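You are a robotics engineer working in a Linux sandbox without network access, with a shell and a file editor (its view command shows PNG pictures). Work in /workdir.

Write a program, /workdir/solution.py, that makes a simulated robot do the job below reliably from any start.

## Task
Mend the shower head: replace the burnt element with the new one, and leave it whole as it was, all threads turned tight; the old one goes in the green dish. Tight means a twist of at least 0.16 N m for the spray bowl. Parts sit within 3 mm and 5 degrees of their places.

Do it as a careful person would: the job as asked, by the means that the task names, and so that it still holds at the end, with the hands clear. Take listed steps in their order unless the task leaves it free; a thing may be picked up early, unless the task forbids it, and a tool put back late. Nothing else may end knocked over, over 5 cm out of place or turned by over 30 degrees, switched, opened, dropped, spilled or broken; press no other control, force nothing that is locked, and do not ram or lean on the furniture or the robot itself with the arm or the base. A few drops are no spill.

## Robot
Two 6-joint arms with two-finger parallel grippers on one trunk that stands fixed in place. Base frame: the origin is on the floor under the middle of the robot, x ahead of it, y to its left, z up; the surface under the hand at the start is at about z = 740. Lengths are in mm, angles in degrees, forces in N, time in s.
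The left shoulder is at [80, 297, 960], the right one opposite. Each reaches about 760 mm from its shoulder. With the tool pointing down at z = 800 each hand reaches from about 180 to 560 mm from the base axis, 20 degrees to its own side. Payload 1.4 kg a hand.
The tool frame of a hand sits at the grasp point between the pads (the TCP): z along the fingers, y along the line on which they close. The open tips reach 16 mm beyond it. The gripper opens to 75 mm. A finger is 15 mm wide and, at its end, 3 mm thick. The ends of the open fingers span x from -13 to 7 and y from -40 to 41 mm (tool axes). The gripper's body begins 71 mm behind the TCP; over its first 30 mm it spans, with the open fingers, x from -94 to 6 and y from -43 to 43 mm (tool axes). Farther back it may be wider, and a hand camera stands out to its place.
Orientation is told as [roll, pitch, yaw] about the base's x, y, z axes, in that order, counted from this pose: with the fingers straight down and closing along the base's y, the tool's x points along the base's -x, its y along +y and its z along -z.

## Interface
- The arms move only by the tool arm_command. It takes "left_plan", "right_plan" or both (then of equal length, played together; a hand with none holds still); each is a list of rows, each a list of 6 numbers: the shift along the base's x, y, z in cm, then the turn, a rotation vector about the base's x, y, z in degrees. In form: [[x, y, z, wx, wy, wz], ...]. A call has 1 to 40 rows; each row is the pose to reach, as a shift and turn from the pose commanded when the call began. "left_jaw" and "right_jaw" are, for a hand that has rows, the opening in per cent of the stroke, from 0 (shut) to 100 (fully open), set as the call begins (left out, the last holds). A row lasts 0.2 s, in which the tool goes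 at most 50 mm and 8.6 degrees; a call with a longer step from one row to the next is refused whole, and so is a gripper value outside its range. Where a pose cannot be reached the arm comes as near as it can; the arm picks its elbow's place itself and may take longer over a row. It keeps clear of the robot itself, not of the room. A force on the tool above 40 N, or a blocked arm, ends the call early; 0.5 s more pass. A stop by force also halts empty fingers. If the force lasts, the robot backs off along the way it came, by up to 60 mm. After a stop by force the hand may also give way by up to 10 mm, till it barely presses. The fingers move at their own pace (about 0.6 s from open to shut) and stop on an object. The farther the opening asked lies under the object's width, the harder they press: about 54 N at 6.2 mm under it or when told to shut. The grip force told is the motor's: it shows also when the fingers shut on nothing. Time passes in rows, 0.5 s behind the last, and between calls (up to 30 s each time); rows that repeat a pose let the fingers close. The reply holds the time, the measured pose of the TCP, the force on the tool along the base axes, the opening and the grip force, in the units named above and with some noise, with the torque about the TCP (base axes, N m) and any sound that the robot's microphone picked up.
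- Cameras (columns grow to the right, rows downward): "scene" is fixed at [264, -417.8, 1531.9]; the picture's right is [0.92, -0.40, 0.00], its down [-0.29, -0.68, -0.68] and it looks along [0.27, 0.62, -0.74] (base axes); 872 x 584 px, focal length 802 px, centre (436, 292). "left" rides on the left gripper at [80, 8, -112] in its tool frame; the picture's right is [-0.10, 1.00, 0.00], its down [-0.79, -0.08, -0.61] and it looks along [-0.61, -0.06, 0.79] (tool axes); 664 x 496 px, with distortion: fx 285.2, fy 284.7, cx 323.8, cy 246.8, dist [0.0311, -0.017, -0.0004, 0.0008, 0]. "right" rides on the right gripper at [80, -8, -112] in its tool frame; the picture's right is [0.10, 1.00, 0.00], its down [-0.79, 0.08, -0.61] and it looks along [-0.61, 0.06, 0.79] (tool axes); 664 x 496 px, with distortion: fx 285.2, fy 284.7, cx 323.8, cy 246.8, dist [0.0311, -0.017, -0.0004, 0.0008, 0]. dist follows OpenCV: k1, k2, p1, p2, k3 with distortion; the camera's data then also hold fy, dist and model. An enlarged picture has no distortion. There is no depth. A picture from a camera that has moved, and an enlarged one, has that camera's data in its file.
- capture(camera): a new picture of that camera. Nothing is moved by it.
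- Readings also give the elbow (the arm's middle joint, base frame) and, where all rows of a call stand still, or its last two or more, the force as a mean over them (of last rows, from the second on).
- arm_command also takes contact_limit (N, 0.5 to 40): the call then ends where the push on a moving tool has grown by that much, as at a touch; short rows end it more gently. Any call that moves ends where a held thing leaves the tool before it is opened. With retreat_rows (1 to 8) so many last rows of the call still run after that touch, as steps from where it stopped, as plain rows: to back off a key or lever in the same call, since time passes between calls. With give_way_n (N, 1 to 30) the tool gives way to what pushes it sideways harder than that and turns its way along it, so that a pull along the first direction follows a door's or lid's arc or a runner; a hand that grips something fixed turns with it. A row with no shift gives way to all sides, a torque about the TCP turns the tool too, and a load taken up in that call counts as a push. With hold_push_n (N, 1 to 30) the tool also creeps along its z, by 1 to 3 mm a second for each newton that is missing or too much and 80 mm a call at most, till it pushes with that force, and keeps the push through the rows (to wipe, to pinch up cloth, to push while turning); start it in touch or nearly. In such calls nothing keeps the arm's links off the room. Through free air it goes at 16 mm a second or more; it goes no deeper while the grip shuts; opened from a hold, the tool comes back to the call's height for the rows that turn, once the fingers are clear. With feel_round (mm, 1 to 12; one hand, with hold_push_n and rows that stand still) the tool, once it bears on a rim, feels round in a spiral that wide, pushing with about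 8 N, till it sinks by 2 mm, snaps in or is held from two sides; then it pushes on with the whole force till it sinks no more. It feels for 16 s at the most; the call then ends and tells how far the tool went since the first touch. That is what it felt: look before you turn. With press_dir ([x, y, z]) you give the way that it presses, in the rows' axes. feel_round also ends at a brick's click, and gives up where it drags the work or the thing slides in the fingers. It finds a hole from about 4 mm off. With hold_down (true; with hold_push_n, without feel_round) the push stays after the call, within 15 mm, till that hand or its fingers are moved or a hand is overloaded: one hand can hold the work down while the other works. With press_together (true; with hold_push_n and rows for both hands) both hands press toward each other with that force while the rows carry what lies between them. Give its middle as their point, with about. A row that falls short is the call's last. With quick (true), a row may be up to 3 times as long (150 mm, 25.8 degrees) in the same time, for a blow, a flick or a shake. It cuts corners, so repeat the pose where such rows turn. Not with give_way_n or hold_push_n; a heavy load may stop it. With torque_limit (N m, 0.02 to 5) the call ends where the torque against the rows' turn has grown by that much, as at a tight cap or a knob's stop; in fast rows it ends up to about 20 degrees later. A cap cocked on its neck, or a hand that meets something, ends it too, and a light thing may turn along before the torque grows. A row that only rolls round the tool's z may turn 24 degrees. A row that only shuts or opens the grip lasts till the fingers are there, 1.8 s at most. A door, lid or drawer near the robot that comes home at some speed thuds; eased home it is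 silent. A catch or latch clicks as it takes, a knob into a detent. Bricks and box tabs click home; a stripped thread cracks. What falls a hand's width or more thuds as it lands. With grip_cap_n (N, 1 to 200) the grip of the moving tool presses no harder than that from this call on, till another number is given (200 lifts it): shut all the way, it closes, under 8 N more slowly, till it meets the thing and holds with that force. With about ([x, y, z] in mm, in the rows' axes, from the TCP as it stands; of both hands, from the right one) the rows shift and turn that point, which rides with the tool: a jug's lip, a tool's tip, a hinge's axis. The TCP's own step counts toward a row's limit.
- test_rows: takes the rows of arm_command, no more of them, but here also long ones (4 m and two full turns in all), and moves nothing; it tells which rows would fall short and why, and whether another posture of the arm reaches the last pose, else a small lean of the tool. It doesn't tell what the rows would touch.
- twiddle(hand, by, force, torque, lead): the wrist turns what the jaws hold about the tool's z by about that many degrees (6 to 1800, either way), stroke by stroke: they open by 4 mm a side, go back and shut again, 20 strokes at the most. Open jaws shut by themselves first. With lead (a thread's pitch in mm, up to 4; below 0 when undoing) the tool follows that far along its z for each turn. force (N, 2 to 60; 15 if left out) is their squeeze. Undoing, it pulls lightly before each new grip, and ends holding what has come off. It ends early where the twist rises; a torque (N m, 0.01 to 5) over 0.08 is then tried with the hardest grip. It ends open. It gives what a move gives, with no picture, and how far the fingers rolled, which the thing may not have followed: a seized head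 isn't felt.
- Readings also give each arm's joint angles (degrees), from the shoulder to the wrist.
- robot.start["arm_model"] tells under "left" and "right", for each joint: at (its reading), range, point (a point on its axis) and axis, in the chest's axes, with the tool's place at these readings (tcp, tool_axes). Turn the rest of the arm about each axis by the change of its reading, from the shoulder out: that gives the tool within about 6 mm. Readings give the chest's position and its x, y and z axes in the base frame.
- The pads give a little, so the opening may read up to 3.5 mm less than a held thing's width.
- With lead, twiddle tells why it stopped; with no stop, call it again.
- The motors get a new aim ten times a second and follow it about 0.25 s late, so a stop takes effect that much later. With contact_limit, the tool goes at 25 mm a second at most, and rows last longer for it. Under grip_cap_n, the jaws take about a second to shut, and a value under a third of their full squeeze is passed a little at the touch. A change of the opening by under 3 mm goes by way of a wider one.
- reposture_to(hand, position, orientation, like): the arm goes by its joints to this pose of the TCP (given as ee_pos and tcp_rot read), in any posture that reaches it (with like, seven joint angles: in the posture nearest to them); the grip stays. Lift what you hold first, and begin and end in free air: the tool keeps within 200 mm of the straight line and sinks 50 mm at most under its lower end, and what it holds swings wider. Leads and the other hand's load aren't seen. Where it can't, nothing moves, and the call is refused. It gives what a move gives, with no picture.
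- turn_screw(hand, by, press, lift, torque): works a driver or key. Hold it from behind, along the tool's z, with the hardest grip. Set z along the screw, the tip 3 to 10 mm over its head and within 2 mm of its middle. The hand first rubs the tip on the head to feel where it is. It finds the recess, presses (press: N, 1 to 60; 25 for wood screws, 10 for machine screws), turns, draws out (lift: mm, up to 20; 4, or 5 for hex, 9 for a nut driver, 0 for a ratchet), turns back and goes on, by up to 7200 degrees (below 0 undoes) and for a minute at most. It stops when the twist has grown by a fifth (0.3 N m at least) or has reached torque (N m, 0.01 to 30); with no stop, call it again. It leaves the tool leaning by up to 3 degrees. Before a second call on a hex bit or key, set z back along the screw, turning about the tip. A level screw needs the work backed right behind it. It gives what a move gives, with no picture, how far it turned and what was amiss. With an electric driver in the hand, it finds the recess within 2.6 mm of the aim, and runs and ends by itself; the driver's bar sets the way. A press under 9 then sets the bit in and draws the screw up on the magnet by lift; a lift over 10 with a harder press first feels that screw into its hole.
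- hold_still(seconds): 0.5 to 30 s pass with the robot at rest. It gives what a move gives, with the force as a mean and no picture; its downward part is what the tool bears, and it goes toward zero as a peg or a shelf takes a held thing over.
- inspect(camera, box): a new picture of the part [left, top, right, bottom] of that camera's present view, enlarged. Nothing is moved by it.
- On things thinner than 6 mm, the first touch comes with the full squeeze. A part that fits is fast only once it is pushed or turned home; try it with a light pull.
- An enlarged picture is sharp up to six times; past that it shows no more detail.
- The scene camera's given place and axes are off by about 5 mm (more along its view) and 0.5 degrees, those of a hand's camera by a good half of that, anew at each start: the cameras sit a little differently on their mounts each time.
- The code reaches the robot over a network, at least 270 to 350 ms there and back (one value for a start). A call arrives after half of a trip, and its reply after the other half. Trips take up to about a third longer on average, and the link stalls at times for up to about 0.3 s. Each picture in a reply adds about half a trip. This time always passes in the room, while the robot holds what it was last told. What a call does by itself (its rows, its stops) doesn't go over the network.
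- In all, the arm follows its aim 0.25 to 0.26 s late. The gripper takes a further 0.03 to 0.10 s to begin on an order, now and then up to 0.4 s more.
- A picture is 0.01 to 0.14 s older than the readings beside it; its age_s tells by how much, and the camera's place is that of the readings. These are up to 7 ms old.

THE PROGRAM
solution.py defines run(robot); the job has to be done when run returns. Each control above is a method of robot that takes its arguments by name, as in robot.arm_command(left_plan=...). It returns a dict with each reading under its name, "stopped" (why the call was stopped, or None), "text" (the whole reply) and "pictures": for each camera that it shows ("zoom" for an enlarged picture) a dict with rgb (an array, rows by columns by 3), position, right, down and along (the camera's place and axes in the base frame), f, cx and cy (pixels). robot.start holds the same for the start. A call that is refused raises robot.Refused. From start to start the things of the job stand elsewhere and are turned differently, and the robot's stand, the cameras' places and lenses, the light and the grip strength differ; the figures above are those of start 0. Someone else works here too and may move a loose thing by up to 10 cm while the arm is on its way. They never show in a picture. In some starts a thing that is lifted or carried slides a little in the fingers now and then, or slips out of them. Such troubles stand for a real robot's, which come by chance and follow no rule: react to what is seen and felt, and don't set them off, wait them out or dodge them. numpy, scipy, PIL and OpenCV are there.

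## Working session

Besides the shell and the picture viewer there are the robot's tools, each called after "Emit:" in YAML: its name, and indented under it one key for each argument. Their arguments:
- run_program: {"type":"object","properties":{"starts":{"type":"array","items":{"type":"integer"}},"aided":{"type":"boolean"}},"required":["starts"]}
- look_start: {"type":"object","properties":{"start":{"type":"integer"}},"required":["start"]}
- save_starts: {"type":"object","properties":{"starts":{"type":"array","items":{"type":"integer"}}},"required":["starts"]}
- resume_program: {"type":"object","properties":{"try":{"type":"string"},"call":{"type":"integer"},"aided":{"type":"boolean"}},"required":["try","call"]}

Start 0 reads:
time: 0.0
left_ee_pos: [305.9, 250.9, 1031.3]
left_tcp_rot: [-0.5, -0.4, -0.4]
left_wrist_force: [-0.1, -1.0, 0.5]
left_torque: [-0.02, -0.01, 0.0]
left_width: 75.3
left_grasp_force: 0.1
left_joint angles: [9.5, 5.4, 0.0, 87.1, 87.0, 89.6, 9.0]
left_elbow: [105.1, 291.5, 1221.8]
right_ee_pos: [272.3, -23.0, 982.4]
right_tcp_rot: [0.6, -0.1, 0.7]
right_wrist_force: [0.1, -0.3, 0.0]
right_torque: [-0.01, 0.02, 0.0]
right_width: 75.0
right_grasp_force: 0.0
right_joint angles: [47.1, 23.2, 0.0, 75.9, 80.3, 89.7, 46.5]
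right_elbow: [141.3, -209.2, 1202.7]
chest position: [0.0, -0.1, 960.1]
chest axes: [[1.0, 0.0004, 0.0], [-0.0004, 1.0, 0.0], [0.0, 0.0, 1.0]]
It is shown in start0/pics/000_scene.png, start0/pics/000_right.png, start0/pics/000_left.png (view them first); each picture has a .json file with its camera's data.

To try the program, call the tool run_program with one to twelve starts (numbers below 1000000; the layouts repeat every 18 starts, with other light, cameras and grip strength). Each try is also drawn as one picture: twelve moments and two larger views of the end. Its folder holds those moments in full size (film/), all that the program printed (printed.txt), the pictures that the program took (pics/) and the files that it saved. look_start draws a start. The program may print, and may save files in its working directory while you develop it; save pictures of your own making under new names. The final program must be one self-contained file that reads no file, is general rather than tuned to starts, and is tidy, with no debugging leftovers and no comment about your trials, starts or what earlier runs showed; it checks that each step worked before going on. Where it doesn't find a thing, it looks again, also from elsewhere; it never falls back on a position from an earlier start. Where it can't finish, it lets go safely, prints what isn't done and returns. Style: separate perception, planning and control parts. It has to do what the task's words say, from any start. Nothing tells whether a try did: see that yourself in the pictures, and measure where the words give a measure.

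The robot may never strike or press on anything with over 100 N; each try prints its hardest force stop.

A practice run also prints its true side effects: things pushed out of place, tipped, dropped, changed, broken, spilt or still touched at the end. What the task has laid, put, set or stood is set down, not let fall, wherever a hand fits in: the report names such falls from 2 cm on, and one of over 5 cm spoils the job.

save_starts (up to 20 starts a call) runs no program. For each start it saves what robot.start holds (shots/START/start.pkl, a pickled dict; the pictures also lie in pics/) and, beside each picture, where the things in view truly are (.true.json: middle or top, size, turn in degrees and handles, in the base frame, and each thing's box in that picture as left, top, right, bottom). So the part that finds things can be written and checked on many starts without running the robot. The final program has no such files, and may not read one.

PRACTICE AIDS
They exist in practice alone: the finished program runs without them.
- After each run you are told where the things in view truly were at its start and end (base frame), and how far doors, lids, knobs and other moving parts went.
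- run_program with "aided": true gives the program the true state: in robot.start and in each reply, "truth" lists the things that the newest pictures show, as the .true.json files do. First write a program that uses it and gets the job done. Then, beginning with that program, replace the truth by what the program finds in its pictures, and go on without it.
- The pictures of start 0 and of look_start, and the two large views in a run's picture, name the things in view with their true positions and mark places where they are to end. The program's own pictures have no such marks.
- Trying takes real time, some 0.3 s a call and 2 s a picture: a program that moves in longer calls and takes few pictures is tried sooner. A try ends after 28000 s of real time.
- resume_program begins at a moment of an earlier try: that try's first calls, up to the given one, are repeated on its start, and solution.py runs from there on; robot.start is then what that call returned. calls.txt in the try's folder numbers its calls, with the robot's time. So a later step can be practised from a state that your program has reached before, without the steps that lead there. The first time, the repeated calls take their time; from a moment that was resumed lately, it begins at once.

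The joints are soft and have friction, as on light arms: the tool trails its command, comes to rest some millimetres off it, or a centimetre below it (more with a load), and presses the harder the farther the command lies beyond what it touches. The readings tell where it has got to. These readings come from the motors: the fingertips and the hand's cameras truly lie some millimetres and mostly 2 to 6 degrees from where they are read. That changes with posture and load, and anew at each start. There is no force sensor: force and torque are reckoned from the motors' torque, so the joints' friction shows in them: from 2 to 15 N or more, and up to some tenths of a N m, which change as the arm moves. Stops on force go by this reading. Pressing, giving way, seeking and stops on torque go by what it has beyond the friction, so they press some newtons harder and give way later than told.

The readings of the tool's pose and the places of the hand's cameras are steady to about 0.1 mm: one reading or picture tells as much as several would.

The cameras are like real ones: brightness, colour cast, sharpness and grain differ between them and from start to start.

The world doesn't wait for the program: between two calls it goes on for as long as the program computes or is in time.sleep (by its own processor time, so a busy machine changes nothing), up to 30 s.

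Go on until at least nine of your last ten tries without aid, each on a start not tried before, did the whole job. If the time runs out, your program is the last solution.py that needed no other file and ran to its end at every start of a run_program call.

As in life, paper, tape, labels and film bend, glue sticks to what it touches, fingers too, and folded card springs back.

```bash
cd /workdir; ls -laR . | head -60; nproc; free -g; python3 -c "import numpy, scipy, cv2, PIL; print(numpy.__version__, scipy.__version__, cv2.__version__, PIL.__version__)"; python3 --version
```

```text
.:
total 16
drwxr-xr-x  4 agent agent 4096 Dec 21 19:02 .
drwxr-xr-x 22 root  root  4096 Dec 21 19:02 ..
drwxr-xr-x  2 agent agent 4096 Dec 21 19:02 pics
drwxr-xr-x  3 agent agent 4096 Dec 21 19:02 start0

./pics:
total 8
drwxr-xr-x 2 agent agent 4096 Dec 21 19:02 .
drwxr-xr-x 4 agent agent 4096 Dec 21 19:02 ..

./start0:
total 12
drwxr-xr-x 3 agent agent 4096 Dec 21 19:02 .
drwxr-xr-x 4 agent agent 4096 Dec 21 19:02 ..
drwxr-xr-x 2 agent agent 4096 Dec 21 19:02 pics

./start0/pics:
total 1484
drwxr-xr-x 2 agent agent   4096 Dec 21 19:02 .
drwxr-xr-x 3 agent agent   4096 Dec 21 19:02 ..
-rw-r--r-- 1 agent agent    275 Jan  1  1970 000_left.json
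-rw-r--r-- 1 agent agent 419597 Jan  1  1970 000_left.png
-rw-r--r-- 1 agent agent    272 Jan  1  1970 000_right.json
-rw-r--r-- 1 agent agent 377607 Jan  1  1970 000_right.png
-rw-r--r-- 1 agent agent    197 Jan  1  1970 000_scene.json
-rw-r--r-- 1 agent agent 693419 Jan  1  1970 000_scene.png
2
               total        used        free      shared  buff/cache   available
Mem:               3           0           3           0           0           3
Swap:              0           0           0
2.3.5 1.16.1 4.12.0 12.3.0
Python 3.13.15
```

View /workdir/start0/pics/000_scene.png

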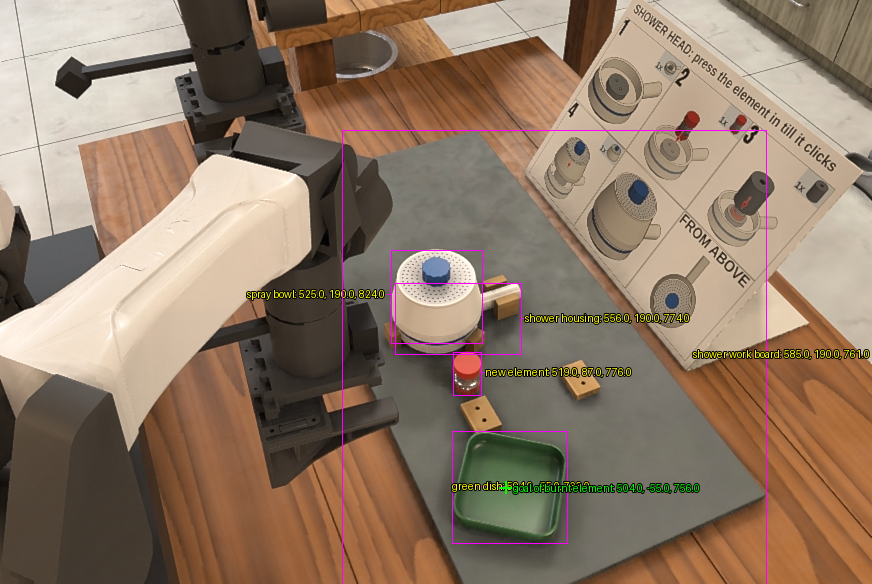

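View /workdir/start0/pics/000_right.png

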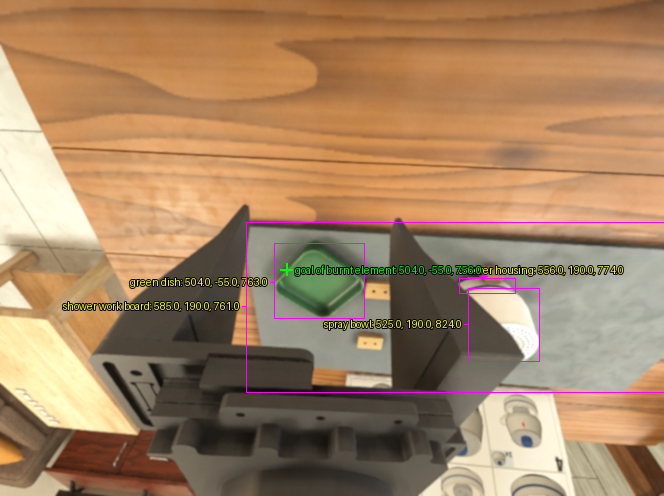

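View /workdir/start0/pics/000_left.png

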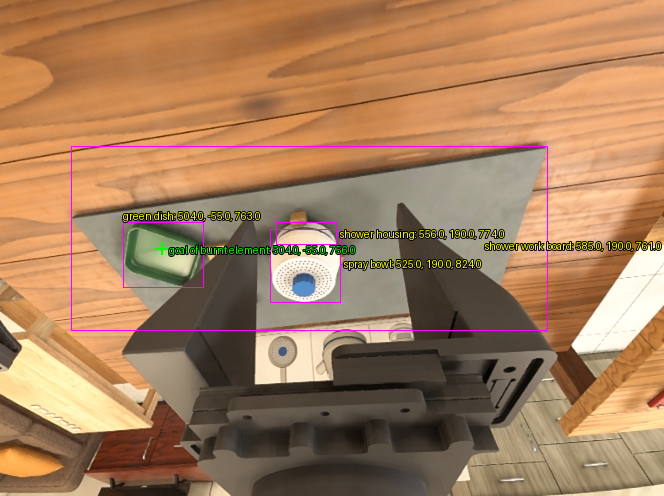

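Emit:
save_starts:
  starts: [0,1,2,3,4,5,6,7,8,9,10,11,12,13,14,15,16,17]

```text
shots/0: start.pkl, pics/000_scene.true.json, pics/000_right.true.json, pics/000_left.true.json
shots/1: start.pkl, pics/000_scene.true.json, pics/000_right.true.json, pics/000_left.true.json
shots/2: start.pkl, pics/000_scene.true.json, pics/000_right.true.json, pics/000_left.true.json
shots/3: start.pkl, pics/000_scene.true.json, pics/000_right.true.json, pics/000_left.true.json
shots/4: start.pkl, pics/000_scene.true.json, pics/000_right.true.json, pics/000_left.true.json
shots/5: start.pkl, pics/000_scene.true.json, pics/000_right.true.json, pics/000_left.true.json
shots/6: start.pkl, pics/000_scene.true.json, pics/000_right.true.json, pics/000_left.true.json
shots/7: start.pkl, pics/000_scene.true.json, pics/000_right.true.json, pics/000_left.true.json
shots/8: start.pkl, pics/000_scene.true.json, pics/000_right.true.json, pics/000_left.true.json
shots/9: start.pkl, pics/000_scene.true.json, pics/000_right.true.json, pics/000_left.true.json
shots/10: start.pkl, pics/000_scene.true.json, pics/000_right.true.json, pics/000_left.true.json
shots/11: start.pkl, pics/000_scene.true.json, pics/000_right.true.json, pics/000_left.true.json
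shots/12: start.pkl, pics/000_scene.true.json, pics/000_right.true.json, pics/000_left.true.json
shots/13: start.pkl, pics/000_scene.true.json, pics/000_right.true.json, pics/000_left.true.json
shots/14: start.pkl, pics/000_scene.true.json, pics/000_right.true.json, pics/000_left.true.json
shots/15: start.pkl, pics/000_scene.true.json, pics/000_right.true.json, pics/000_left.true.json
shots/16: start.pkl, pics/000_scene.true.json, pics/000_right.true.json, pics/000_left.true.json
shots/17: start.pkl, pics/000_scene.true.json, pics/000_right.true.json, pics/000_left.true.json
```

```bash
cd /workdir; cat start0/pics/*.json; ls -R shots | head -40
```

```text
{"position": [224.8, 259.7, 1142.7], "right": [0.1055, 0.9944, -0.0085], "down": [0.7821, -0.0777, 0.6182], "along": [0.6141, -0.0719, -0.786], "f": 285.2, "cx": 323.8, "cy": 246.8, "fy": 284.7, "dist": [0.0311, -0.017, -0.0004, 0.0008, 0], "model": "radial", "age_s": 0.027}{"position": [191.9, -33.0, 1093.7], "right": [-0.108, 0.9941, 0.0091], "down": [0.7852, 0.0797, 0.614], "along": [0.6097, 0.0735, -0.7893], "f": 285.2, "cx": 323.8, "cy": 246.8, "fy": 284.7, "dist": [0.0311, -0.017, -0.0004, 0.0008, 0], "model": "radial", "age_s": 0.021}{"position": [264.0, -417.8, 1531.9], "right": [0.9171, -0.3986, 0.0], "down": [-0.2935, -0.6753, -0.6766], "along": [0.2697, 0.6205, -0.7364], "f": 802.3, "cx": 436.0, "cy": 292.0, "age_s": 0.018}shots:
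0
1
10
11
12
13
14
15
16
17
2
3
4
5
6
7
8
9

shots/0:
pics
start.pkl

shots/0/pics:
000_left.json
000_left.png
000_left.true.json
000_right.json
000_right.png
000_right.true.json
000_scene.json
000_scene.png
000_scene.true.json

shots/1:
pics
start.pkl

shots/1/pics:
```

```bash
cd /workdir; cat shots/0/pics/000_scene.true.json; echo; python3 -c "
import pickle
d=pickle.load(open('shots/0/start.pkl','rb'))
for k,v in d.items():
    if k=='pictures':
        for c,p in v.items(): print(c,{a:(b if a!='rgb' else b.shape) for a,b in p.items()})
    else: print(k,':',v)
"
```

```text
{"time_s": 0.0, "things": [{"name": "new element", "centre": [519.0, 87.0, 776.0], "size": [32.0, 32.0, 49.0], "yaw": 66.0, "tilt": 0, "foot_top_z": [752.0, 801.0], "box": [453, 352, 481, 395]}, {"name": "spray bowl", "centre": [525.0, 190.0, 824.0], "size": [112.0, 112.0, 72.0], "yaw": -90.0, "tilt": 0, "foot_top_z": [788.0, 860.0], "box": [391, 250, 482, 343]}, {"name": "scrap dish", "top": [504.0, -55.0, 756.0], "size": [104.0, 104.0], "yaw": 143.0}, {"name": "green dish", "centre": [504.0, -55.0, 763.0], "size": [110.0, 110.0, 22.0], "yaw": 143.0, "tilt": 0, "foot_top_z": [752.0, 774.0], "box": [452, 431, 567, 543]}, {"name": "shower housing", "centre": [556.0, 190.0, 774.0], "size": [104.0, 167.0, 45.0], "yaw": -90.0, "tilt": 0, "foot_top_z": [752.0, 797.0], "box": [395, 283, 521, 354]}, {"name": "shower work board", "centre": [585.0, 190.0, 761.0], "size": [720.0, 340.0, 42.0], "yaw": -90.0, "tilt": 0, "foot_top_z": [740.0, 782.0], "box": [342, 130, 766, 584]}]}
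stopped : None
text : time: 0.0
left_ee_pos: [305.9, 250.9, 1031.3]
left_tcp_rot: [-0.5, -0.4, -0.4]
left_wrist_force: [-0.1, -1.0, 0.5]
left_torque: [-0.02, -0.01, 0.0]
left_width: 75.3
left_grasp_force: 0.1
left_joint angles: [9.5, 5.4, 0.0, 87.1, 87.0, 89.6, 9.0]
left_elbow: [105.1, 291.5, 1221.8]
right_ee_pos: [272.3, -23.0, 982.4]
right_tcp_rot: [0.6, -0.1, 0.7]
right_wrist_force: [0.1, -0.3, 0.0]
right_torque: [-0.01, 0.02, 0.0]
right_width: 75.0
right_grasp_force: 0.0
right_joint angles: [47.1, 23.2, 0.0, 75.9, 80.3, 89.7, 46.5]
right_elbow: [141.3, -209.2, 1202.7]
chest position: [0.0, -0.1, 960.1]
chest axes: [[1.0, 0.0004, 0.0], [-0.0004, 1.0, 0.0], [0.0, 0.0, 1.0]]
time : 0.0
left_ee_pos : [305.9, 250.9, 1031.3]
left_tcp_rot : [-0.5, -0.4, -0.4]
left_wrist_force : [-0.1, -1.0, 0.5]
left_torque : [-0.02, -0.01, 0.0]
left_width : 75.3
left_grasp_force : 0.1
left_joint angles : [9.5, 5.4, 0.0, 87.1, 87.0, 89.6, 9.0]
left_elbow : [105.1, 291.5, 1221.8]
right_ee_pos : [272.3, -23.0, 982.4]
right_tcp_rot : [0.6, -0.1, 0.7]
right_wrist_force : [0.1, -0.3, 0.0]
right_torque : [-0.01, 0.02, 0.0]
right_width : 75.0
right_grasp_force : 0.0
right_joint angles : [47.1, 23.2, 0.0, 75.9, 80.3, 89.7, 46.5]
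right_elbow : [141.3, -209.2, 1202.7]
chest position : [0.0, -0.1, 960.1]
chest axes : [[1.0, 0.0004, 0.0], [-0.0004, 1.0, 0.0], [0.0, 0.0, 1.0]]
scene {'position': array([ 264. , -417.8, 1531.9]), 'right': array([ 0.9171, -0.3986,  0.    ]), 'down': array([-0.2935, -0.6753, -0.6766]), 'along': array([ 0.2697,  0.6205, -0.7364]), 'f': 802.3, 'cx': 436.0, 'cy': 292.0, 'age_s': 0.018, 'rgb': (584, 872, 3)}
right {'position': array([ 191.9,  -33. , 1093.7]), 'right': array([-0.108 ,  0.9941,  0.0091]), 'down': array([0.7852, 0.0797, 0.614 ]), 'along': array([ 0.6097,  0.0735, -0.7893]), 'f': 285.2, 'cx': 323.8, 'cy': 246.8, 'fy': 284.7, 'dist': array([ 0.0311, -0.017 , -0.0004,  0.0008,  0.    ]), 'model': 'radial', 'age_s': 0.021, 'rgb': (496, 664, 3)}
left {'position': array([ 224.8,  259.7, 1142.7]), 'right': array([ 0.1055,  0.9944, -0.0085]), 'down': array([ 0.7821, -0.0777,  0.6182]), 'along': array([ 0.6141, -0.0719, -0.786 ]), 'f': 285.2, 'cx': 323.8, 'cy': 246.8, 'fy': 284.7, 'dist': array([ 0.0311, -0.017 , -0.0004,  0.0008,  0.    ]), 'model': 'radial', 'age_s': 0.027, 'rgb': (496, 664, 3)}
arm_model : {'left': {'at': [9.48, 5.41, 0.0, 87.13, 87.0, 89.6, 9.04], 'range': [[-148.0, 173.0], [-88.0, 118.0], [0.0, 0.0], [2.0, 175.0], [-88.0, 88.0], [2.0, 178.0], [-118.0, 118.0]], 'point': [[60.0, 300.0, -40.9], [79.7, 296.7, 0.0], [79.7, 296.7, 0.0], [104.3, 292.6, 262.8], [348.3, 251.8, 311.9], [387.9, 245.3, 238.2], [349.2, 251.5, 202.6]], 'axis': [[0.0, 0.0, -1.0], [0.1646, 0.9864, 0.0], [0.0, 0.0, 0.0], [0.1646, 0.9864, 0.0], [0.1646, 0.9864, 0.0], [0.9863, -0.1646, 0.0081], [-0.0068, 0.0083, 0.9999]], 'slides': [False, False, False, False, False, False, False], 'tcp': [306.0, 250.7, 71.3], 'tool_axes': [[-1.0, 0.0075, -0.0069], [0.0076, 0.9999, -0.0082], [0.0068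, -0.0083, -0.9999]]}, 'right': {'at': [47.12, 23.25, 0.0, 75.93, 80.33, 89.65, 46.49], 'range': [[-148.0, 173.0], [-88.0, 118.0], [0.0, 0.0], [2.0, 175.0], [-88.0, 88.0], [2.0, 178.0], [-118.0, 118.0]], 'point': [[60.0, -300.0, -40.9], [73.6, -285.3, 0.0], [73.6, -285.3, 0.0], [144.5, -209.0, 242.6], [315.6, -24.7, 262.7], [342.9, 4.7, 189.1], [316.1, -23.9, 153.4]], 'axis': [[0.0, 0.0, 1.0], [-0.7328, 0.6804, 0.0], [0.0, 0.0, 0.0], [-0.7328, 0.6804, 0.0], [-0.7328, 0.6804, 0.0], [-0.6804, -0.7328, -0.0085], [0.0014, 0.0104, -0.9999]], 'slides': [False, False, False, False, False, False, False], 'tcp': [272.2, -23.0, 22.4], 'tool_axes': [[-0.9999, -0.011, -0.0015], [-0.011, 0.9999, 0.0103], [0.0014, 0.0104, -0.9999]]}}
```

```bash
cd /workdir; python3 -c "
import json,pickle
for s in range(18):
    t=json.load(open(f'shots/{s}/pics/000_scene.true.json'))
    d=pickle.load(open(f'shots/{s}/start.pkl','rb'))
    print(s, d['left_ee_pos'], d['right_ee_pos'], d['chest position'], d['pictures']['scene']['position'])
    L = t if isinstance(t,list) else t.get('things',t)
    for o in L: print('    ',{k:v for k,v in o.items() if k!='box'})
" | head -60
python3 -c "
from PIL import Image
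ims=[Image.open(f'/workdir/shots/{s}/pics/000_scene.png') for s in range(18)]
for k in range(2):
    W=Image.new('RGB',(3*654,3*438))
    for i in range(9):
        W.paste(ims[9*k+i].resize((654,438)),((i%3)*654,(i//3)*438))
    W.save(f'/workdir/pics/all{k}.png')
"
```

```text
0 [305.9, 250.9, 1031.3] [272.3, -23.0, 982.4] [0.0, -0.1, 960.1] [ 264.  -417.8 1531.9]
     {'name': 'new element', 'centre': [519.0, 87.0, 776.0], 'size': [32.0, 32.0, 49.0], 'yaw': 66.0, 'tilt': 0, 'foot_top_z': [752.0, 801.0]}
     {'name': 'spray bowl', 'centre': [525.0, 190.0, 824.0], 'size': [112.0, 112.0, 72.0], 'yaw': -90.0, 'tilt': 0, 'foot_top_z': [788.0, 860.0]}
     {'name': 'scrap dish', 'top': [504.0, -55.0, 756.0], 'size': [104.0, 104.0], 'yaw': 143.0}
     {'name': 'green dish', 'centre': [504.0, -55.0, 763.0], 'size': [110.0, 110.0, 22.0], 'yaw': 143.0, 'tilt': 0, 'foot_top_z': [752.0, 774.0]}
     {'name': 'shower housing', 'centre': [556.0, 190.0, 774.0], 'size': [104.0, 167.0, 45.0], 'yaw': -90.0, 'tilt': 0, 'foot_top_z': [752.0, 797.0]}
     {'name': 'shower work board', 'centre': [585.0, 190.0, 761.0], 'size': [720.0, 340.0, 42.0], 'yaw': -90.0, 'tilt': 0, 'foot_top_z': [740.0, 782.0]}
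1 [323.7, 229.6, 981.5] [269.4, -51.5, 981.7] [0.1, 0.0, 960.0] [ 237.6 -400.6 1593.5]
     {'name': 'new element', 'centre': [474.0, -28.0, 776.0], 'size': [32.0, 32.0, 49.0], 'yaw': 99.0, 'tilt': 0, 'foot_top_z': [752.0, 801.0]}
     {'name': 'spray bowl', 'centre': [525.0, 140.0, 824.0], 'size': [112.0, 112.0, 72.0], 'yaw': -90.0, 'tilt': 0, 'foot_top_z': [788.0, 860.0]}
     {'name': 'scrap dish', 'top': [525.0, -125.0, 756.0], 'size': [104.0, 104.0], 'yaw': -90.0}
     {'name': 'shower housing', 'centre': [556.0, 140.0, 774.0], 'size': [104.0, 167.0, 45.0], 'yaw': -90.0, 'tilt': 0, 'foot_top_z': [752.0, 797.0]}
     {'name': 'green dish', 'centre': [525.0, -125.0, 763.0], 'size': [110.0, 110.0, 22.0], 'yaw': -90.0, 'tilt': 0, 'foot_top_z': [752.0, 774.0]}
     {'name': 'shower work board', 'centre': [585.0, 140.0, 761.0], 'size': [720.0, 340.0, 42.0], 'yaw': -90.0, 'tilt': 0, 'foot_top_z': [740.0, 782.0]}
2 [304.1, 255.6, 981.6] [274.1, 15.4, 981.9] [0.1, -0.1, 960.0] [ 239.5  722.7 1549.3]
     {'name': 'new element', 'centre': [428.0, 244.0, 776.0], 'size': [32.0, 32.0, 49.0], 'yaw': -169.0, 'tilt': 0, 'foot_top_z': [752.0, 801.0]}
     {'name': 'spray bowl', 'centre': [525.0, 240.0, 824.0], 'size': [112.0, 112.0, 72.0], 'yaw': -90.0, 'tilt': 0, 'foot_top_z': [788.0, 860.0]}
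     {'name': 'scrap dish', 'top': [525.0, -25.0, 756.0], 'size': [104.0, 104.0], 'yaw': -90.0}
     {'name': 'shower housing', 'centre': [557.0, 240.0, 774.0], 'size': [104.0, 167.0, 45.0], 'yaw': -90.0, 'tilt': 0, 'foot_top_z': [752.0, 797.0]}
     {'name': 'green dish', 'centre': [525.0, -25.0, 763.0], 'size': [110.0, 110.0, 22.0], 'yaw': -90.0, 'tilt': 0, 'foot_top_z': [752.0, 774.0]}
     {'name': 'shower work board', 'centre': [585.0, 240.0, 761.0], 'size': [720.0, 340.0, 42.0], 'yaw': -90.0, 'tilt': 0, 'foot_top_z': [740.0, 782.0]}
3 [252.7, 471.0, 980.8] [264.8, -74.3, 1010.6] [-0.0, 0.0, 959.9] [ 297.6 -410.7 1592.1]
     {'name': 'new element', 'centre': [430.0, -50.0, 776.0], 'size': [32.0, 32.0, 49.0], 'yaw': 61.0, 'tilt': 0, 'foot_top_z': [752.0, 801.0]}
     {'name': 'spray bowl', 'centre': [525.0, 90.0, 824.0], 'size': [112.0, 112.0, 72.0], 'yaw': -90.0, 'tilt': 0, 'foot_top_z': [788.0, 860.0]}
     {'name': 'scrap dish', 'top': [516.0, -159.0, 756.0], 'size': [104.0, 104.0], 'yaw': 150.0}
     {'name': 'green dish', 'centre': [516.0, -159.0, 763.0], 'size': [110.0, 110.0, 22.0], 'yaw': 150.0, 'tilt': 0, 'foot_top_z': [752.0, 774.0]}
     {'name': 'shower housing', 'centre': [557.0, 90.0, 774.0], 'size': [104.0, 167.0, 45.0], 'yaw': -90.0, 'tilt': 0, 'foot_top_z': [752.0, 797.0]}
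     {'name': 'shower work board', 'centre': [585.0, 90.0, 761.0], 'size': [720.0, 340.0, 42.0], 'yaw': -90.0, 'tilt': 0, 'foot_top_z': [740.0, 782.0]}
4 [318.1, 235.2, 1025.8] [262.3, -77.5, 982.2] [-0.0, 0.0, 960.1] [ 152.  -411.2 1550.5]
     {'name': 'new element', 'centre': [449.0, 36.0, 776.0], 'size': [32.0, 32.0, 49.0], 'yaw': 38.0, 'tilt': 0, 'foot_top_z': [752.0, 801.0]}
     {'name': 'spray bowl', 'centre': [475.0, 140.0, 824.0], 'size': [112.0, 112.0, 72.0], 'yaw': -90.0, 'tilt': 0, 'foot_top_z': [788.0, 860.0]}
     {'name': 'scrap dish', 'top': [475.0, -125.0, 756.0], 'size': [104.0, 104.0], 'yaw': -90.0}
     {'name': 'green dish', 'centre': [475.0, -125.0, 763.0], 'size': [110.0, 110.0, 22.0], 'yaw': -90.0, 'tilt': 0, 'foot_top_z': [752.0, 774.0]}
     {'name': 'shower housing', 'centre': [507.0, 140.0, 774.0], 'size': [104.0, 167.0, 45.0], 'yaw': -90.0, 'tilt': 0, 'foot_top_z': [752.0, 797.0]}
     {'name': 'shower work board', 'centre': [535.0, 140.0, 761.0], 'size': [720.0, 340.0, 42.0], 'yaw': -90.0, 'tilt': 0, 'foot_top_z': [740.0, 782.0]}
5 [340.3, 372.1, 981.6] [273.6, 7.8, 982.8] [0.1, 0.1, 960.1] [ 161.2 -710.9 1662.3]
     {'name': 'new element', 'centre': [457.0, 153.0, 768.0], 'size': [32.0, 32.0, 49.0], 'yaw': -154.0, 'tilt': 90, 'foot_top_z': [745.0, 790.0]}
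     {'name': 'spray bowl', 'centre': [475.0, 240.0, 824.0], 'size': [112.0, 112.0, 72.0], 'yaw': -90.0, 'tilt': 0, 'foot_top_z': [788.0, 860.0]}
     {'name': 'scrap dish', 'top': [475.0, -25.0, 756.0], 'size': [104.0, 104.0], 'yaw': -90.0}
     {'name': 'shower housing', 'centre': [507.0, 240.0, 774.0], 'size': [104.0, 167.0, 45.0], 'yaw': -90.0, 'tilt': 0, 'foot_top_z': [752.0, 797.0]}
     {'name': 'green dish', 'centre': [475.0, -25.0, 763.0], 'size': [110.0, 110.0, 22.0], 'yaw': -90.0, 'tilt': 0, 'foot_top_z': [752.0, 774.0]}
     {'name': 'shower work board', 'centre': [535.0, 240.0, 761.0], 'size': [720.0, 340.0, 42.0], 'yaw': -90.0, 'tilt': 0, 'foot_top_z': [740.0, 782.0]}
6 [201.0, 516.7, 980.6] [271.2, -35.3, 982.2] [0.0, -0.1, 960.0] [ 363.7 -287.7 1625.7]
     {'name': 'new element', 'centre': [610.0, 122.0, 776.0], 'size': [32.0, 32.0, 49.0], 'yaw': 146.0, 'tilt': 0, 'foot_top_z': [752.0, 801.0]}
     {'name': 'spray bowl', 'centre': [525.0, 240.0, 824.0], 'size': [112.0, 112.0, 72.0], 'yaw': -90.0, 'tilt': 0, 'foot_top_z': [788.0, 860.0]}
     {'name': 'scrap dish', 'top': [525.0, -25.0, 756.0], 'size': [104.0, 104.0], 'yaw': -90.0}
     {'name': 'green dish', 'centre': [525.0, -25.0, 763.0], 'size': [110.0, 110.0, 22.0], 'yaw': -90.0, 'tilt': 0, 'foot_top_z': [752.0, 774.0]}
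     {'name': 'shower housing', 'centre': [556.0, 240.0, 774.0], 'size': [104.0, 167.0, 45.0], 'yaw': -90.0, 'tilt': 0, 'foot_top_z': [752.0, 797.0]}
7 [338.8, 204.1, 982.0] [270.4, -38.7, 982.2] [0.0, -0.0, 960.0] [ 423.2  704.3 1462.7]
     {'name': 'new element', 'centre': [428.0, 121.0, 776.0], 'size': [32.0, 32.0, 49.0], 'yaw': 178.0, 'tilt': 0, 'foot_top_z': [752.0, 801.0]}
     {'name': 'spray bowl', 'centre': [525.0, 140.0, 824.0], 'size': [112.0, 112.0, 72.0], 'yaw': -90.0, 'tilt': 0, 'foot_top_z': [788.0, 860.0]}
     {'name': 'scrap dish', 'top': [525.0, -125.0, 756.0], 'size': [104.0, 104.0], 'yaw': -90.0}
     {'name': 'shower housing', 'centre': [556.0, 140.0, 774.0], 'size': [104.0, 167.0, 45.0], 'yaw': -90.0, 'tilt': 0, 'foot_top_z': [752.0, 797.0]}
     {'name': 'shower work board', 'centre': [585.0, 140.0, 761.0], 'size': [720.0, 340.0, 42.0], 'yaw': -90.0, 'tilt': 0, 'foot_top_z': [740.0, 782.0]}
     {'name': 'green dish', 'centre': [525.0, -125.0, 763.0], 'size': [110.0, 110.0, 22.0], 'yaw': -90.0, 'tilt': 0, 'foot_top_z': [752.0, 774.0]}
8 [236.4, 488.0, 980.7] [262.2, -76.9, 982.2] [-0.2, -0.1, 960.0] [ 143.9  571.1 1618.9]
     {'name': 'new element', 'centre': [560.0, 0.0, 776.0], 'size': [32.0, 32.0, 49.0], 'yaw': -105.0, 'tilt': 0, 'foot_top_z': [752.0, 801.0]}
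     {'name': 'spray bowl', 'centre': [525.0, 140.0, 824.0], 'size': [112.0, 112.0, 72.0], 'yaw': -90.0, 'tilt': 0, 'foot_top_z': [788.0, 860.0]}
     {'name': 'scrap dish', 'top': [501.0, -107.0, 756.0], 'size': [104.0, 104.0], 'yaw': -179.0}
     {'name': 'green dish', 'centre': [501.0, -107.0, 763.0], 'size': [110.0, 110.0, 22.0], 'yaw': -179.0, 'tilt': 0, 'foot_top_z': [752.0, 774.0]}Exception ignored on flushing sys.stdout:
BrokenPipeError: [Errno 32] Broken pipe
```

```bash
cd /workdir; python3 -c "
import json,pickle
for s in range(18):
    t=json.load(open(f'shots/{s}/pics/000_scene.true.json'))
    d=pickle.load(open(f'shots/{s}/start.pkl','rb'))
    o={x['name']:x for x in t['things']}
    e=o.get('new element',{})
    print(s, 'L',d['left_ee_pos'],'R', d['right_ee_pos'],'cam', d['pictures']['scene']['position'],'| el',e.get('centre'),e.get('yaw'),e.get('tilt'),'bowl',o['spray bowl']['centre'],o['spray bowl']['yaw'],'dish',o['green dish']['centre'],o['green dish']['yaw'],[k for k in o if k not in ('new element','spray bowl','scrap dish','green dish','shower housing','shower work board')])
"

```

```text
0 L [305.9, 250.9, 1031.3] R [272.3, -23.0, 982.4] cam [ 264.  -417.8 1531.9] | el [519.0, 87.0, 776.0] 66.0 0 bowl [525.0, 190.0, 824.0] -90.0 dish [504.0, -55.0, 763.0] 143.0 []
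1 L [323.7, 229.6, 981.5] R [269.4, -51.5, 981.7] cam [ 237.6 -400.6 1593.5] | el [474.0, -28.0, 776.0] 99.0 0 bowl [525.0, 140.0, 824.0] -90.0 dish [525.0, -125.0, 763.0] -90.0 []
2 L [304.1, 255.6, 981.6] R [274.1, 15.4, 981.9] cam [ 239.5  722.7 1549.3] | el [428.0, 244.0, 776.0] -169.0 0 bowl [525.0, 240.0, 824.0] -90.0 dish [525.0, -25.0, 763.0] -90.0 []
3 L [252.7, 471.0, 980.8] R [264.8, -74.3, 1010.6] cam [ 297.6 -410.7 1592.1] | el [430.0, -50.0, 776.0] 61.0 0 bowl [525.0, 90.0, 824.0] -90.0 dish [516.0, -159.0, 763.0] 150.0 []
4 L [318.1, 235.2, 1025.8] R [262.3, -77.5, 982.2] cam [ 152.  -411.2 1550.5] | el [449.0, 36.0, 776.0] 38.0 0 bowl [475.0, 140.0, 824.0] -90.0 dish [475.0, -125.0, 763.0] -90.0 []
5 L [340.3, 372.1, 981.6] R [273.6, 7.8, 982.8] cam [ 161.2 -710.9 1662.3] | el [457.0, 153.0, 768.0] -154.0 90 bowl [475.0, 240.0, 824.0] -90.0 dish [475.0, -25.0, 763.0] -90.0 []
6 L [201.0, 516.7, 980.6] R [271.2, -35.3, 982.2] cam [ 363.7 -287.7 1625.7] | el [610.0, 122.0, 776.0] 146.0 0 bowl [525.0, 240.0, 824.0] -90.0 dish [525.0, -25.0, 763.0] -90.0 []
7 L [338.8, 204.1, 982.0] R [270.4, -38.7, 982.2] cam [ 423.2  704.3 1462.7] | el [428.0, 121.0, 776.0] 178.0 0 bowl [525.0, 140.0, 824.0] -90.0 dish [525.0, -125.0, 763.0] -90.0 []
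8 L [236.4, 488.0, 980.7] R [262.2, -76.9, 982.2] cam [ 143.9  571.1 1618.9] | el [560.0, 0.0, 776.0] -105.0 0 bowl [525.0, 140.0, 824.0] -90.0 dish [501.0, -107.0, 763.0] -179.0 []
9 L [333.5, 215.2, 981.6] R [266.3, -68.9, 981.7] cam [ 363.7  710.6 1528.5] | el [374.0, 106.0, 776.0] 179.0 0 bowl [475.0, 140.0, 824.0] -90.0 dish [493.0, -102.0, 763.0] -16.0 []
10 L [339.2, 205.2, 981.4] R [272.4, -20.5, 982.7] cam [ 319.7  659.  1527.7] | el [537.0, 28.0, 776.0] -14.0 0 bowl [475.0, 190.0, 824.0] -90.0 dish [475.0, -75.0, 763.0] -90.0 []
11 L [232.0, 491.0, 980.3] R [316.6, -106.0, 982.2] cam [ 212.8  604.5 1628.3] | el [579.0, 16.0, 776.0] -21.0 0 bowl [525.0, 140.0, 824.0] -90.0 dish [454.0, -68.0, 763.0] 123.0 []
12 L [303.3, 255.5, 1022.4] R [273.5, -10.9, 982.3] cam [  83.3 -565.7 1835.3] | el [427.0, 98.0, 768.0] 34.0 90 bowl [475.0, 190.0, 824.0] -90.0 dish [475.0, -75.0, 763.0] -90.0 []
13 L [283.9, 178.1, 1008.8] R [264.1, -74.1, 981.7] cam [ 221.3 -593.1 1902.9] | el [465.0, 10.0, 776.0] 10.0 0 bowl [525.0, 140.0, 824.0] -90.0 dish [525.0, -125.0, 763.0] -90.0 []
14 L [258.4, 87.6, 1029.2] R [299.2, -146.8, 982.2] cam [ 122.5 -666.  1408.1] | el [433.0, -92.0, 776.0] 23.0 0 bowl [525.0, 40.0, 824.0] -90.0 dish [525.0, -225.0, 763.0] -90.0 []
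15 L [326.6, 222.5, 981.6] R [268.9, -59.5, 981.8] cam [ 295.  -459.1 1506.2] | el [532.0, 87.0, 776.0] 104.0 0 bowl [475.0, 190.0, 824.0] -90.0 dish [475.0, -75.0, 763.0] -90.0 []
16 L [325.3, 371.9, 981.5] R [273.5, -5.4, 982.4] cam [ -51.  -924.  1966.5] | el [498.0, 121.0, 776.0] 136.0 0 bowl [475.0, 240.0, 824.0] -90.0 dish [372.0, 105.0, 763.0] -10.0 []
17 L [314.4, 314.2, 1026.5] R [271.2, -32.6, 982.4] cam [ 176.6 -448.  1499.1] | el [493.0, 79.0, 776.0] 94.0 0 bowl [475.0, 190.0, 824.0] -90.0 dish [376.0, -3.0, 763.0] 134.0 []
```

View /workdir/pics/all0.png

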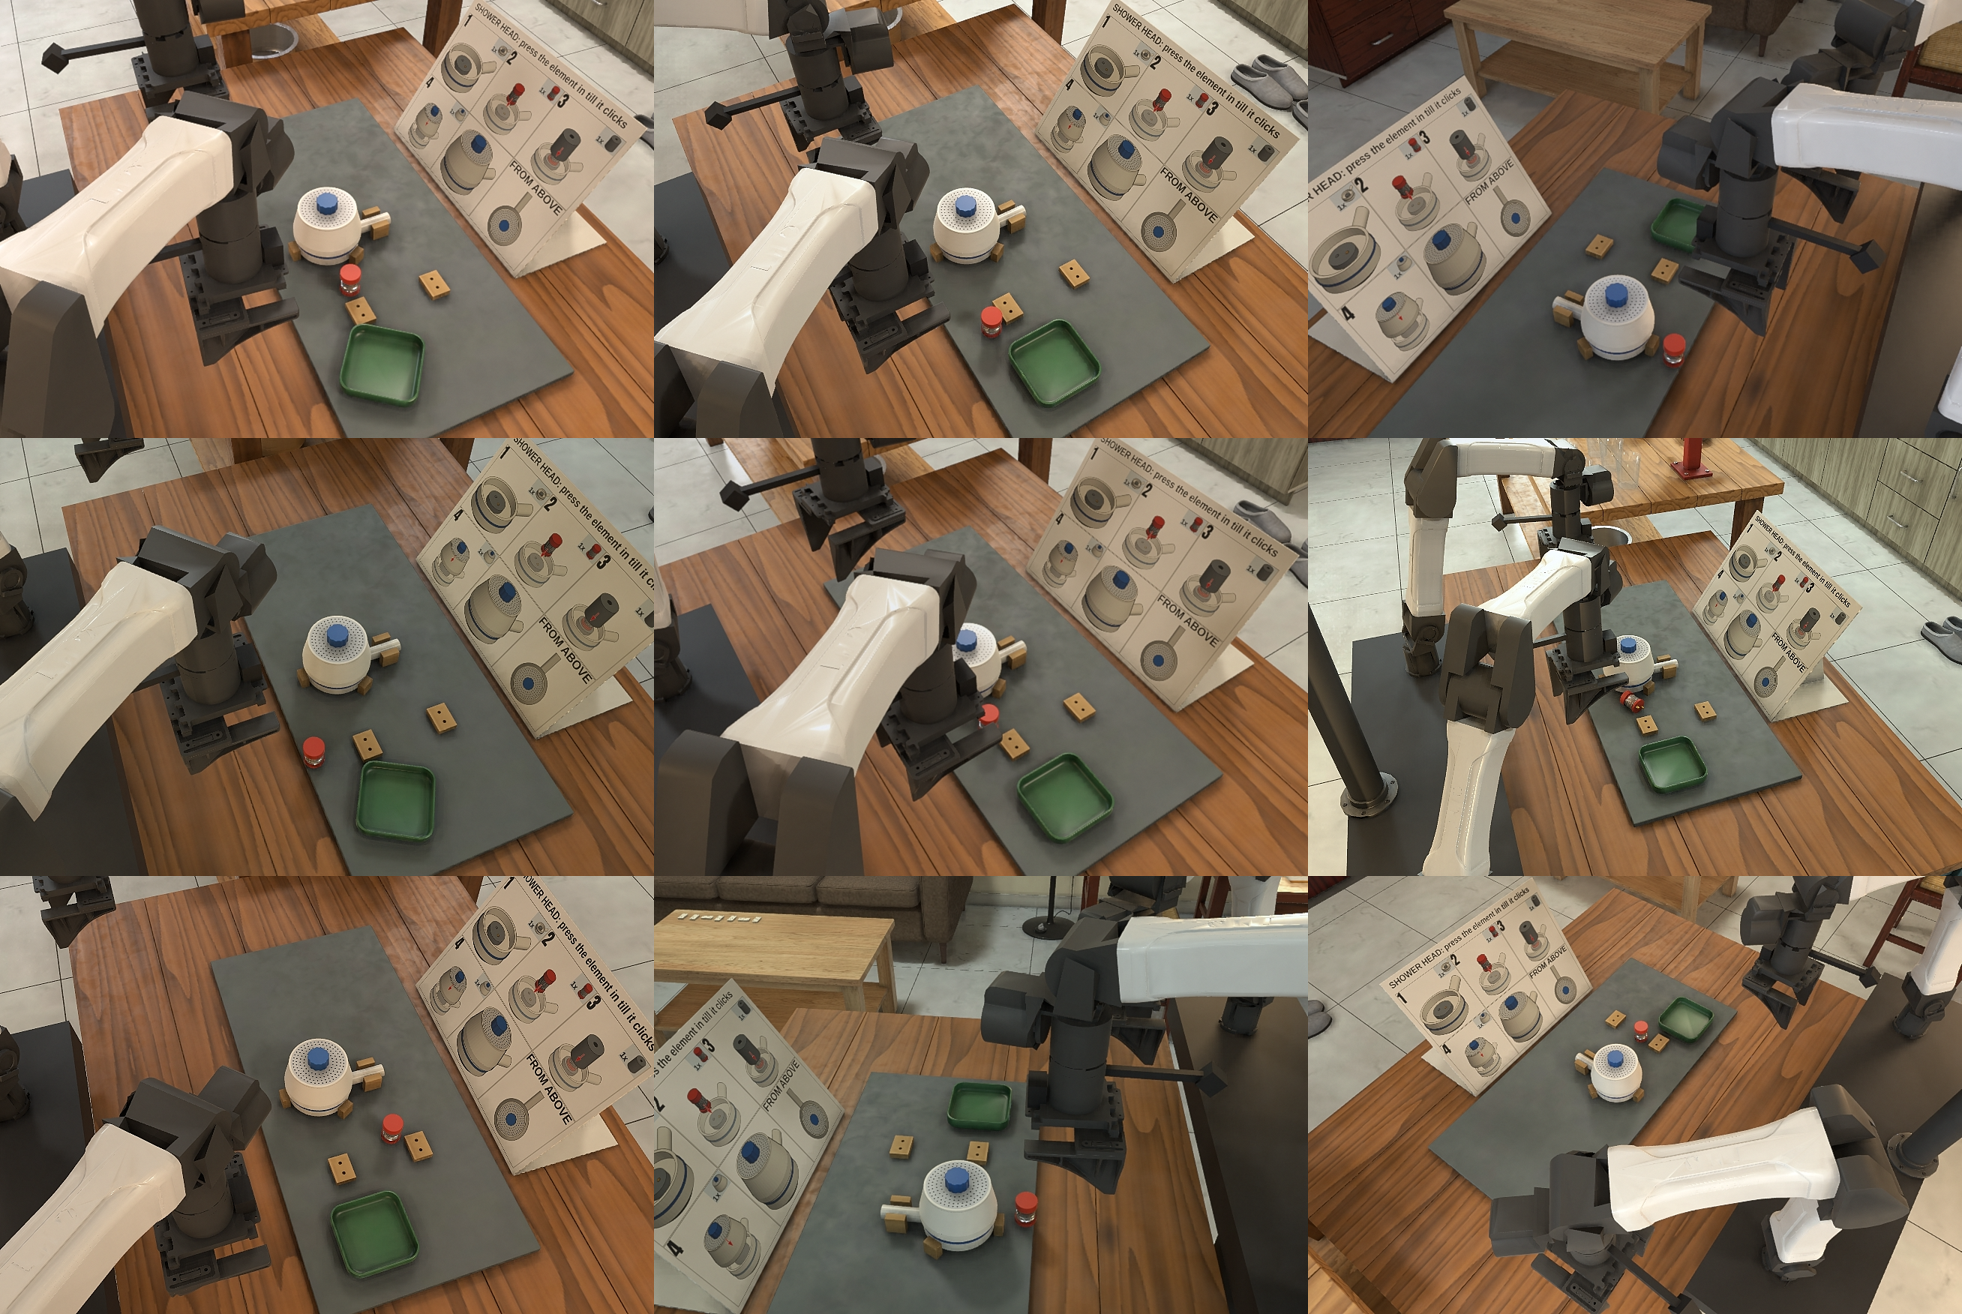

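View /workdir/pics/all1.png

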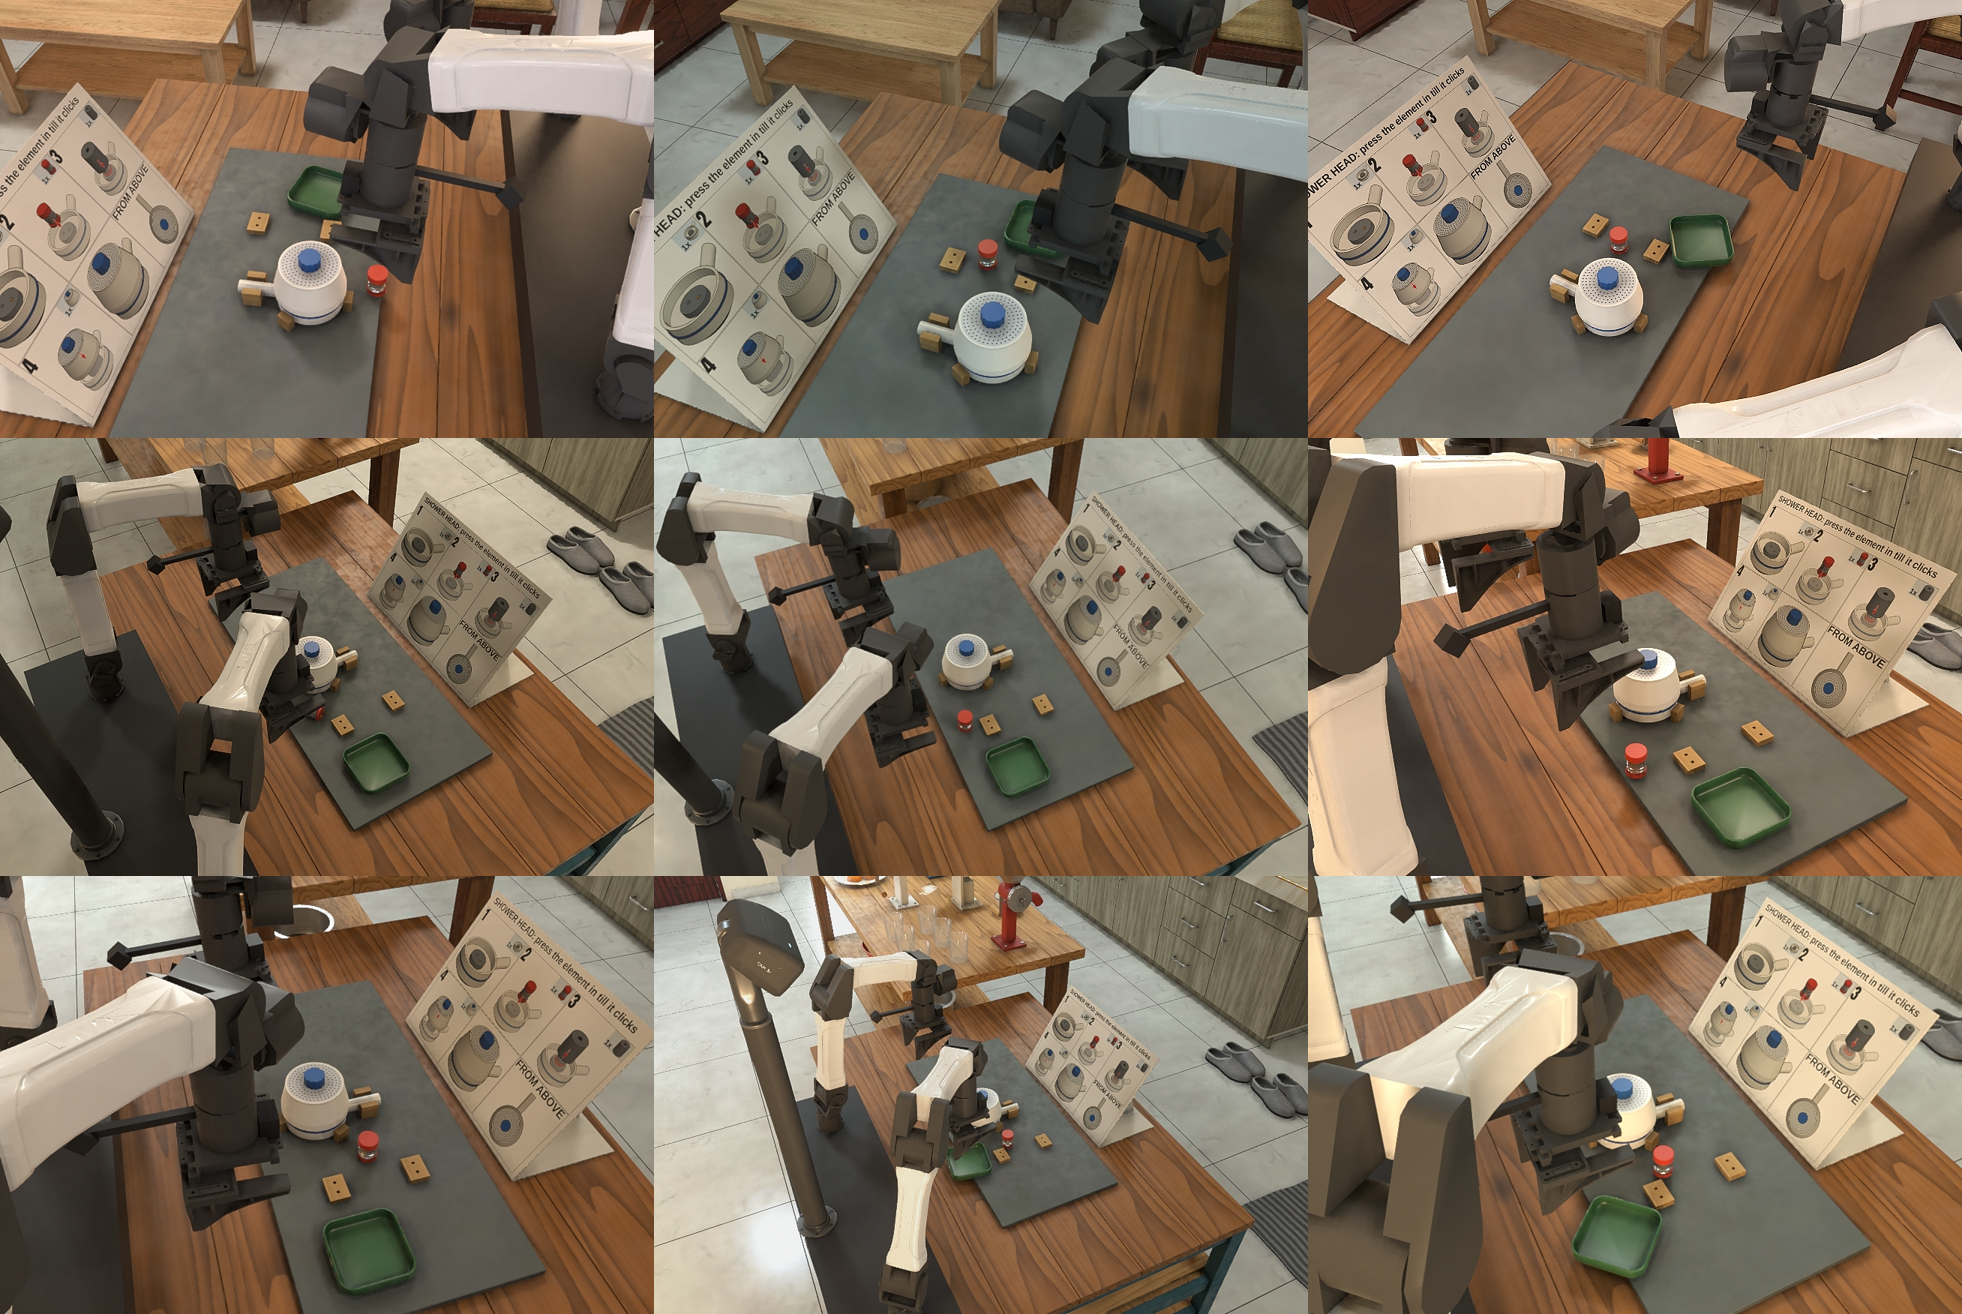

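```bash
cd /workdir; cat > solution.py <<'EOF'
import numpy as np
def run(robot):
    print([m for m in dir(robot) if not m.startswith('_')])
    for box in ([520,0,872,380],[570,30,720,150],[630,90,770,200],[690,150,840,270],[525,100,680,270],[370,230,540,410],[430,340,520,440]):
        r = robot.inspect(camera='scene', box=box)
        print(r['text'])
        p = r['pictures']['zoom']
        print({k:(v if k!='rgb' else v.shape) for k,v in p.items()})
EOF
```

```text
(no output)
```

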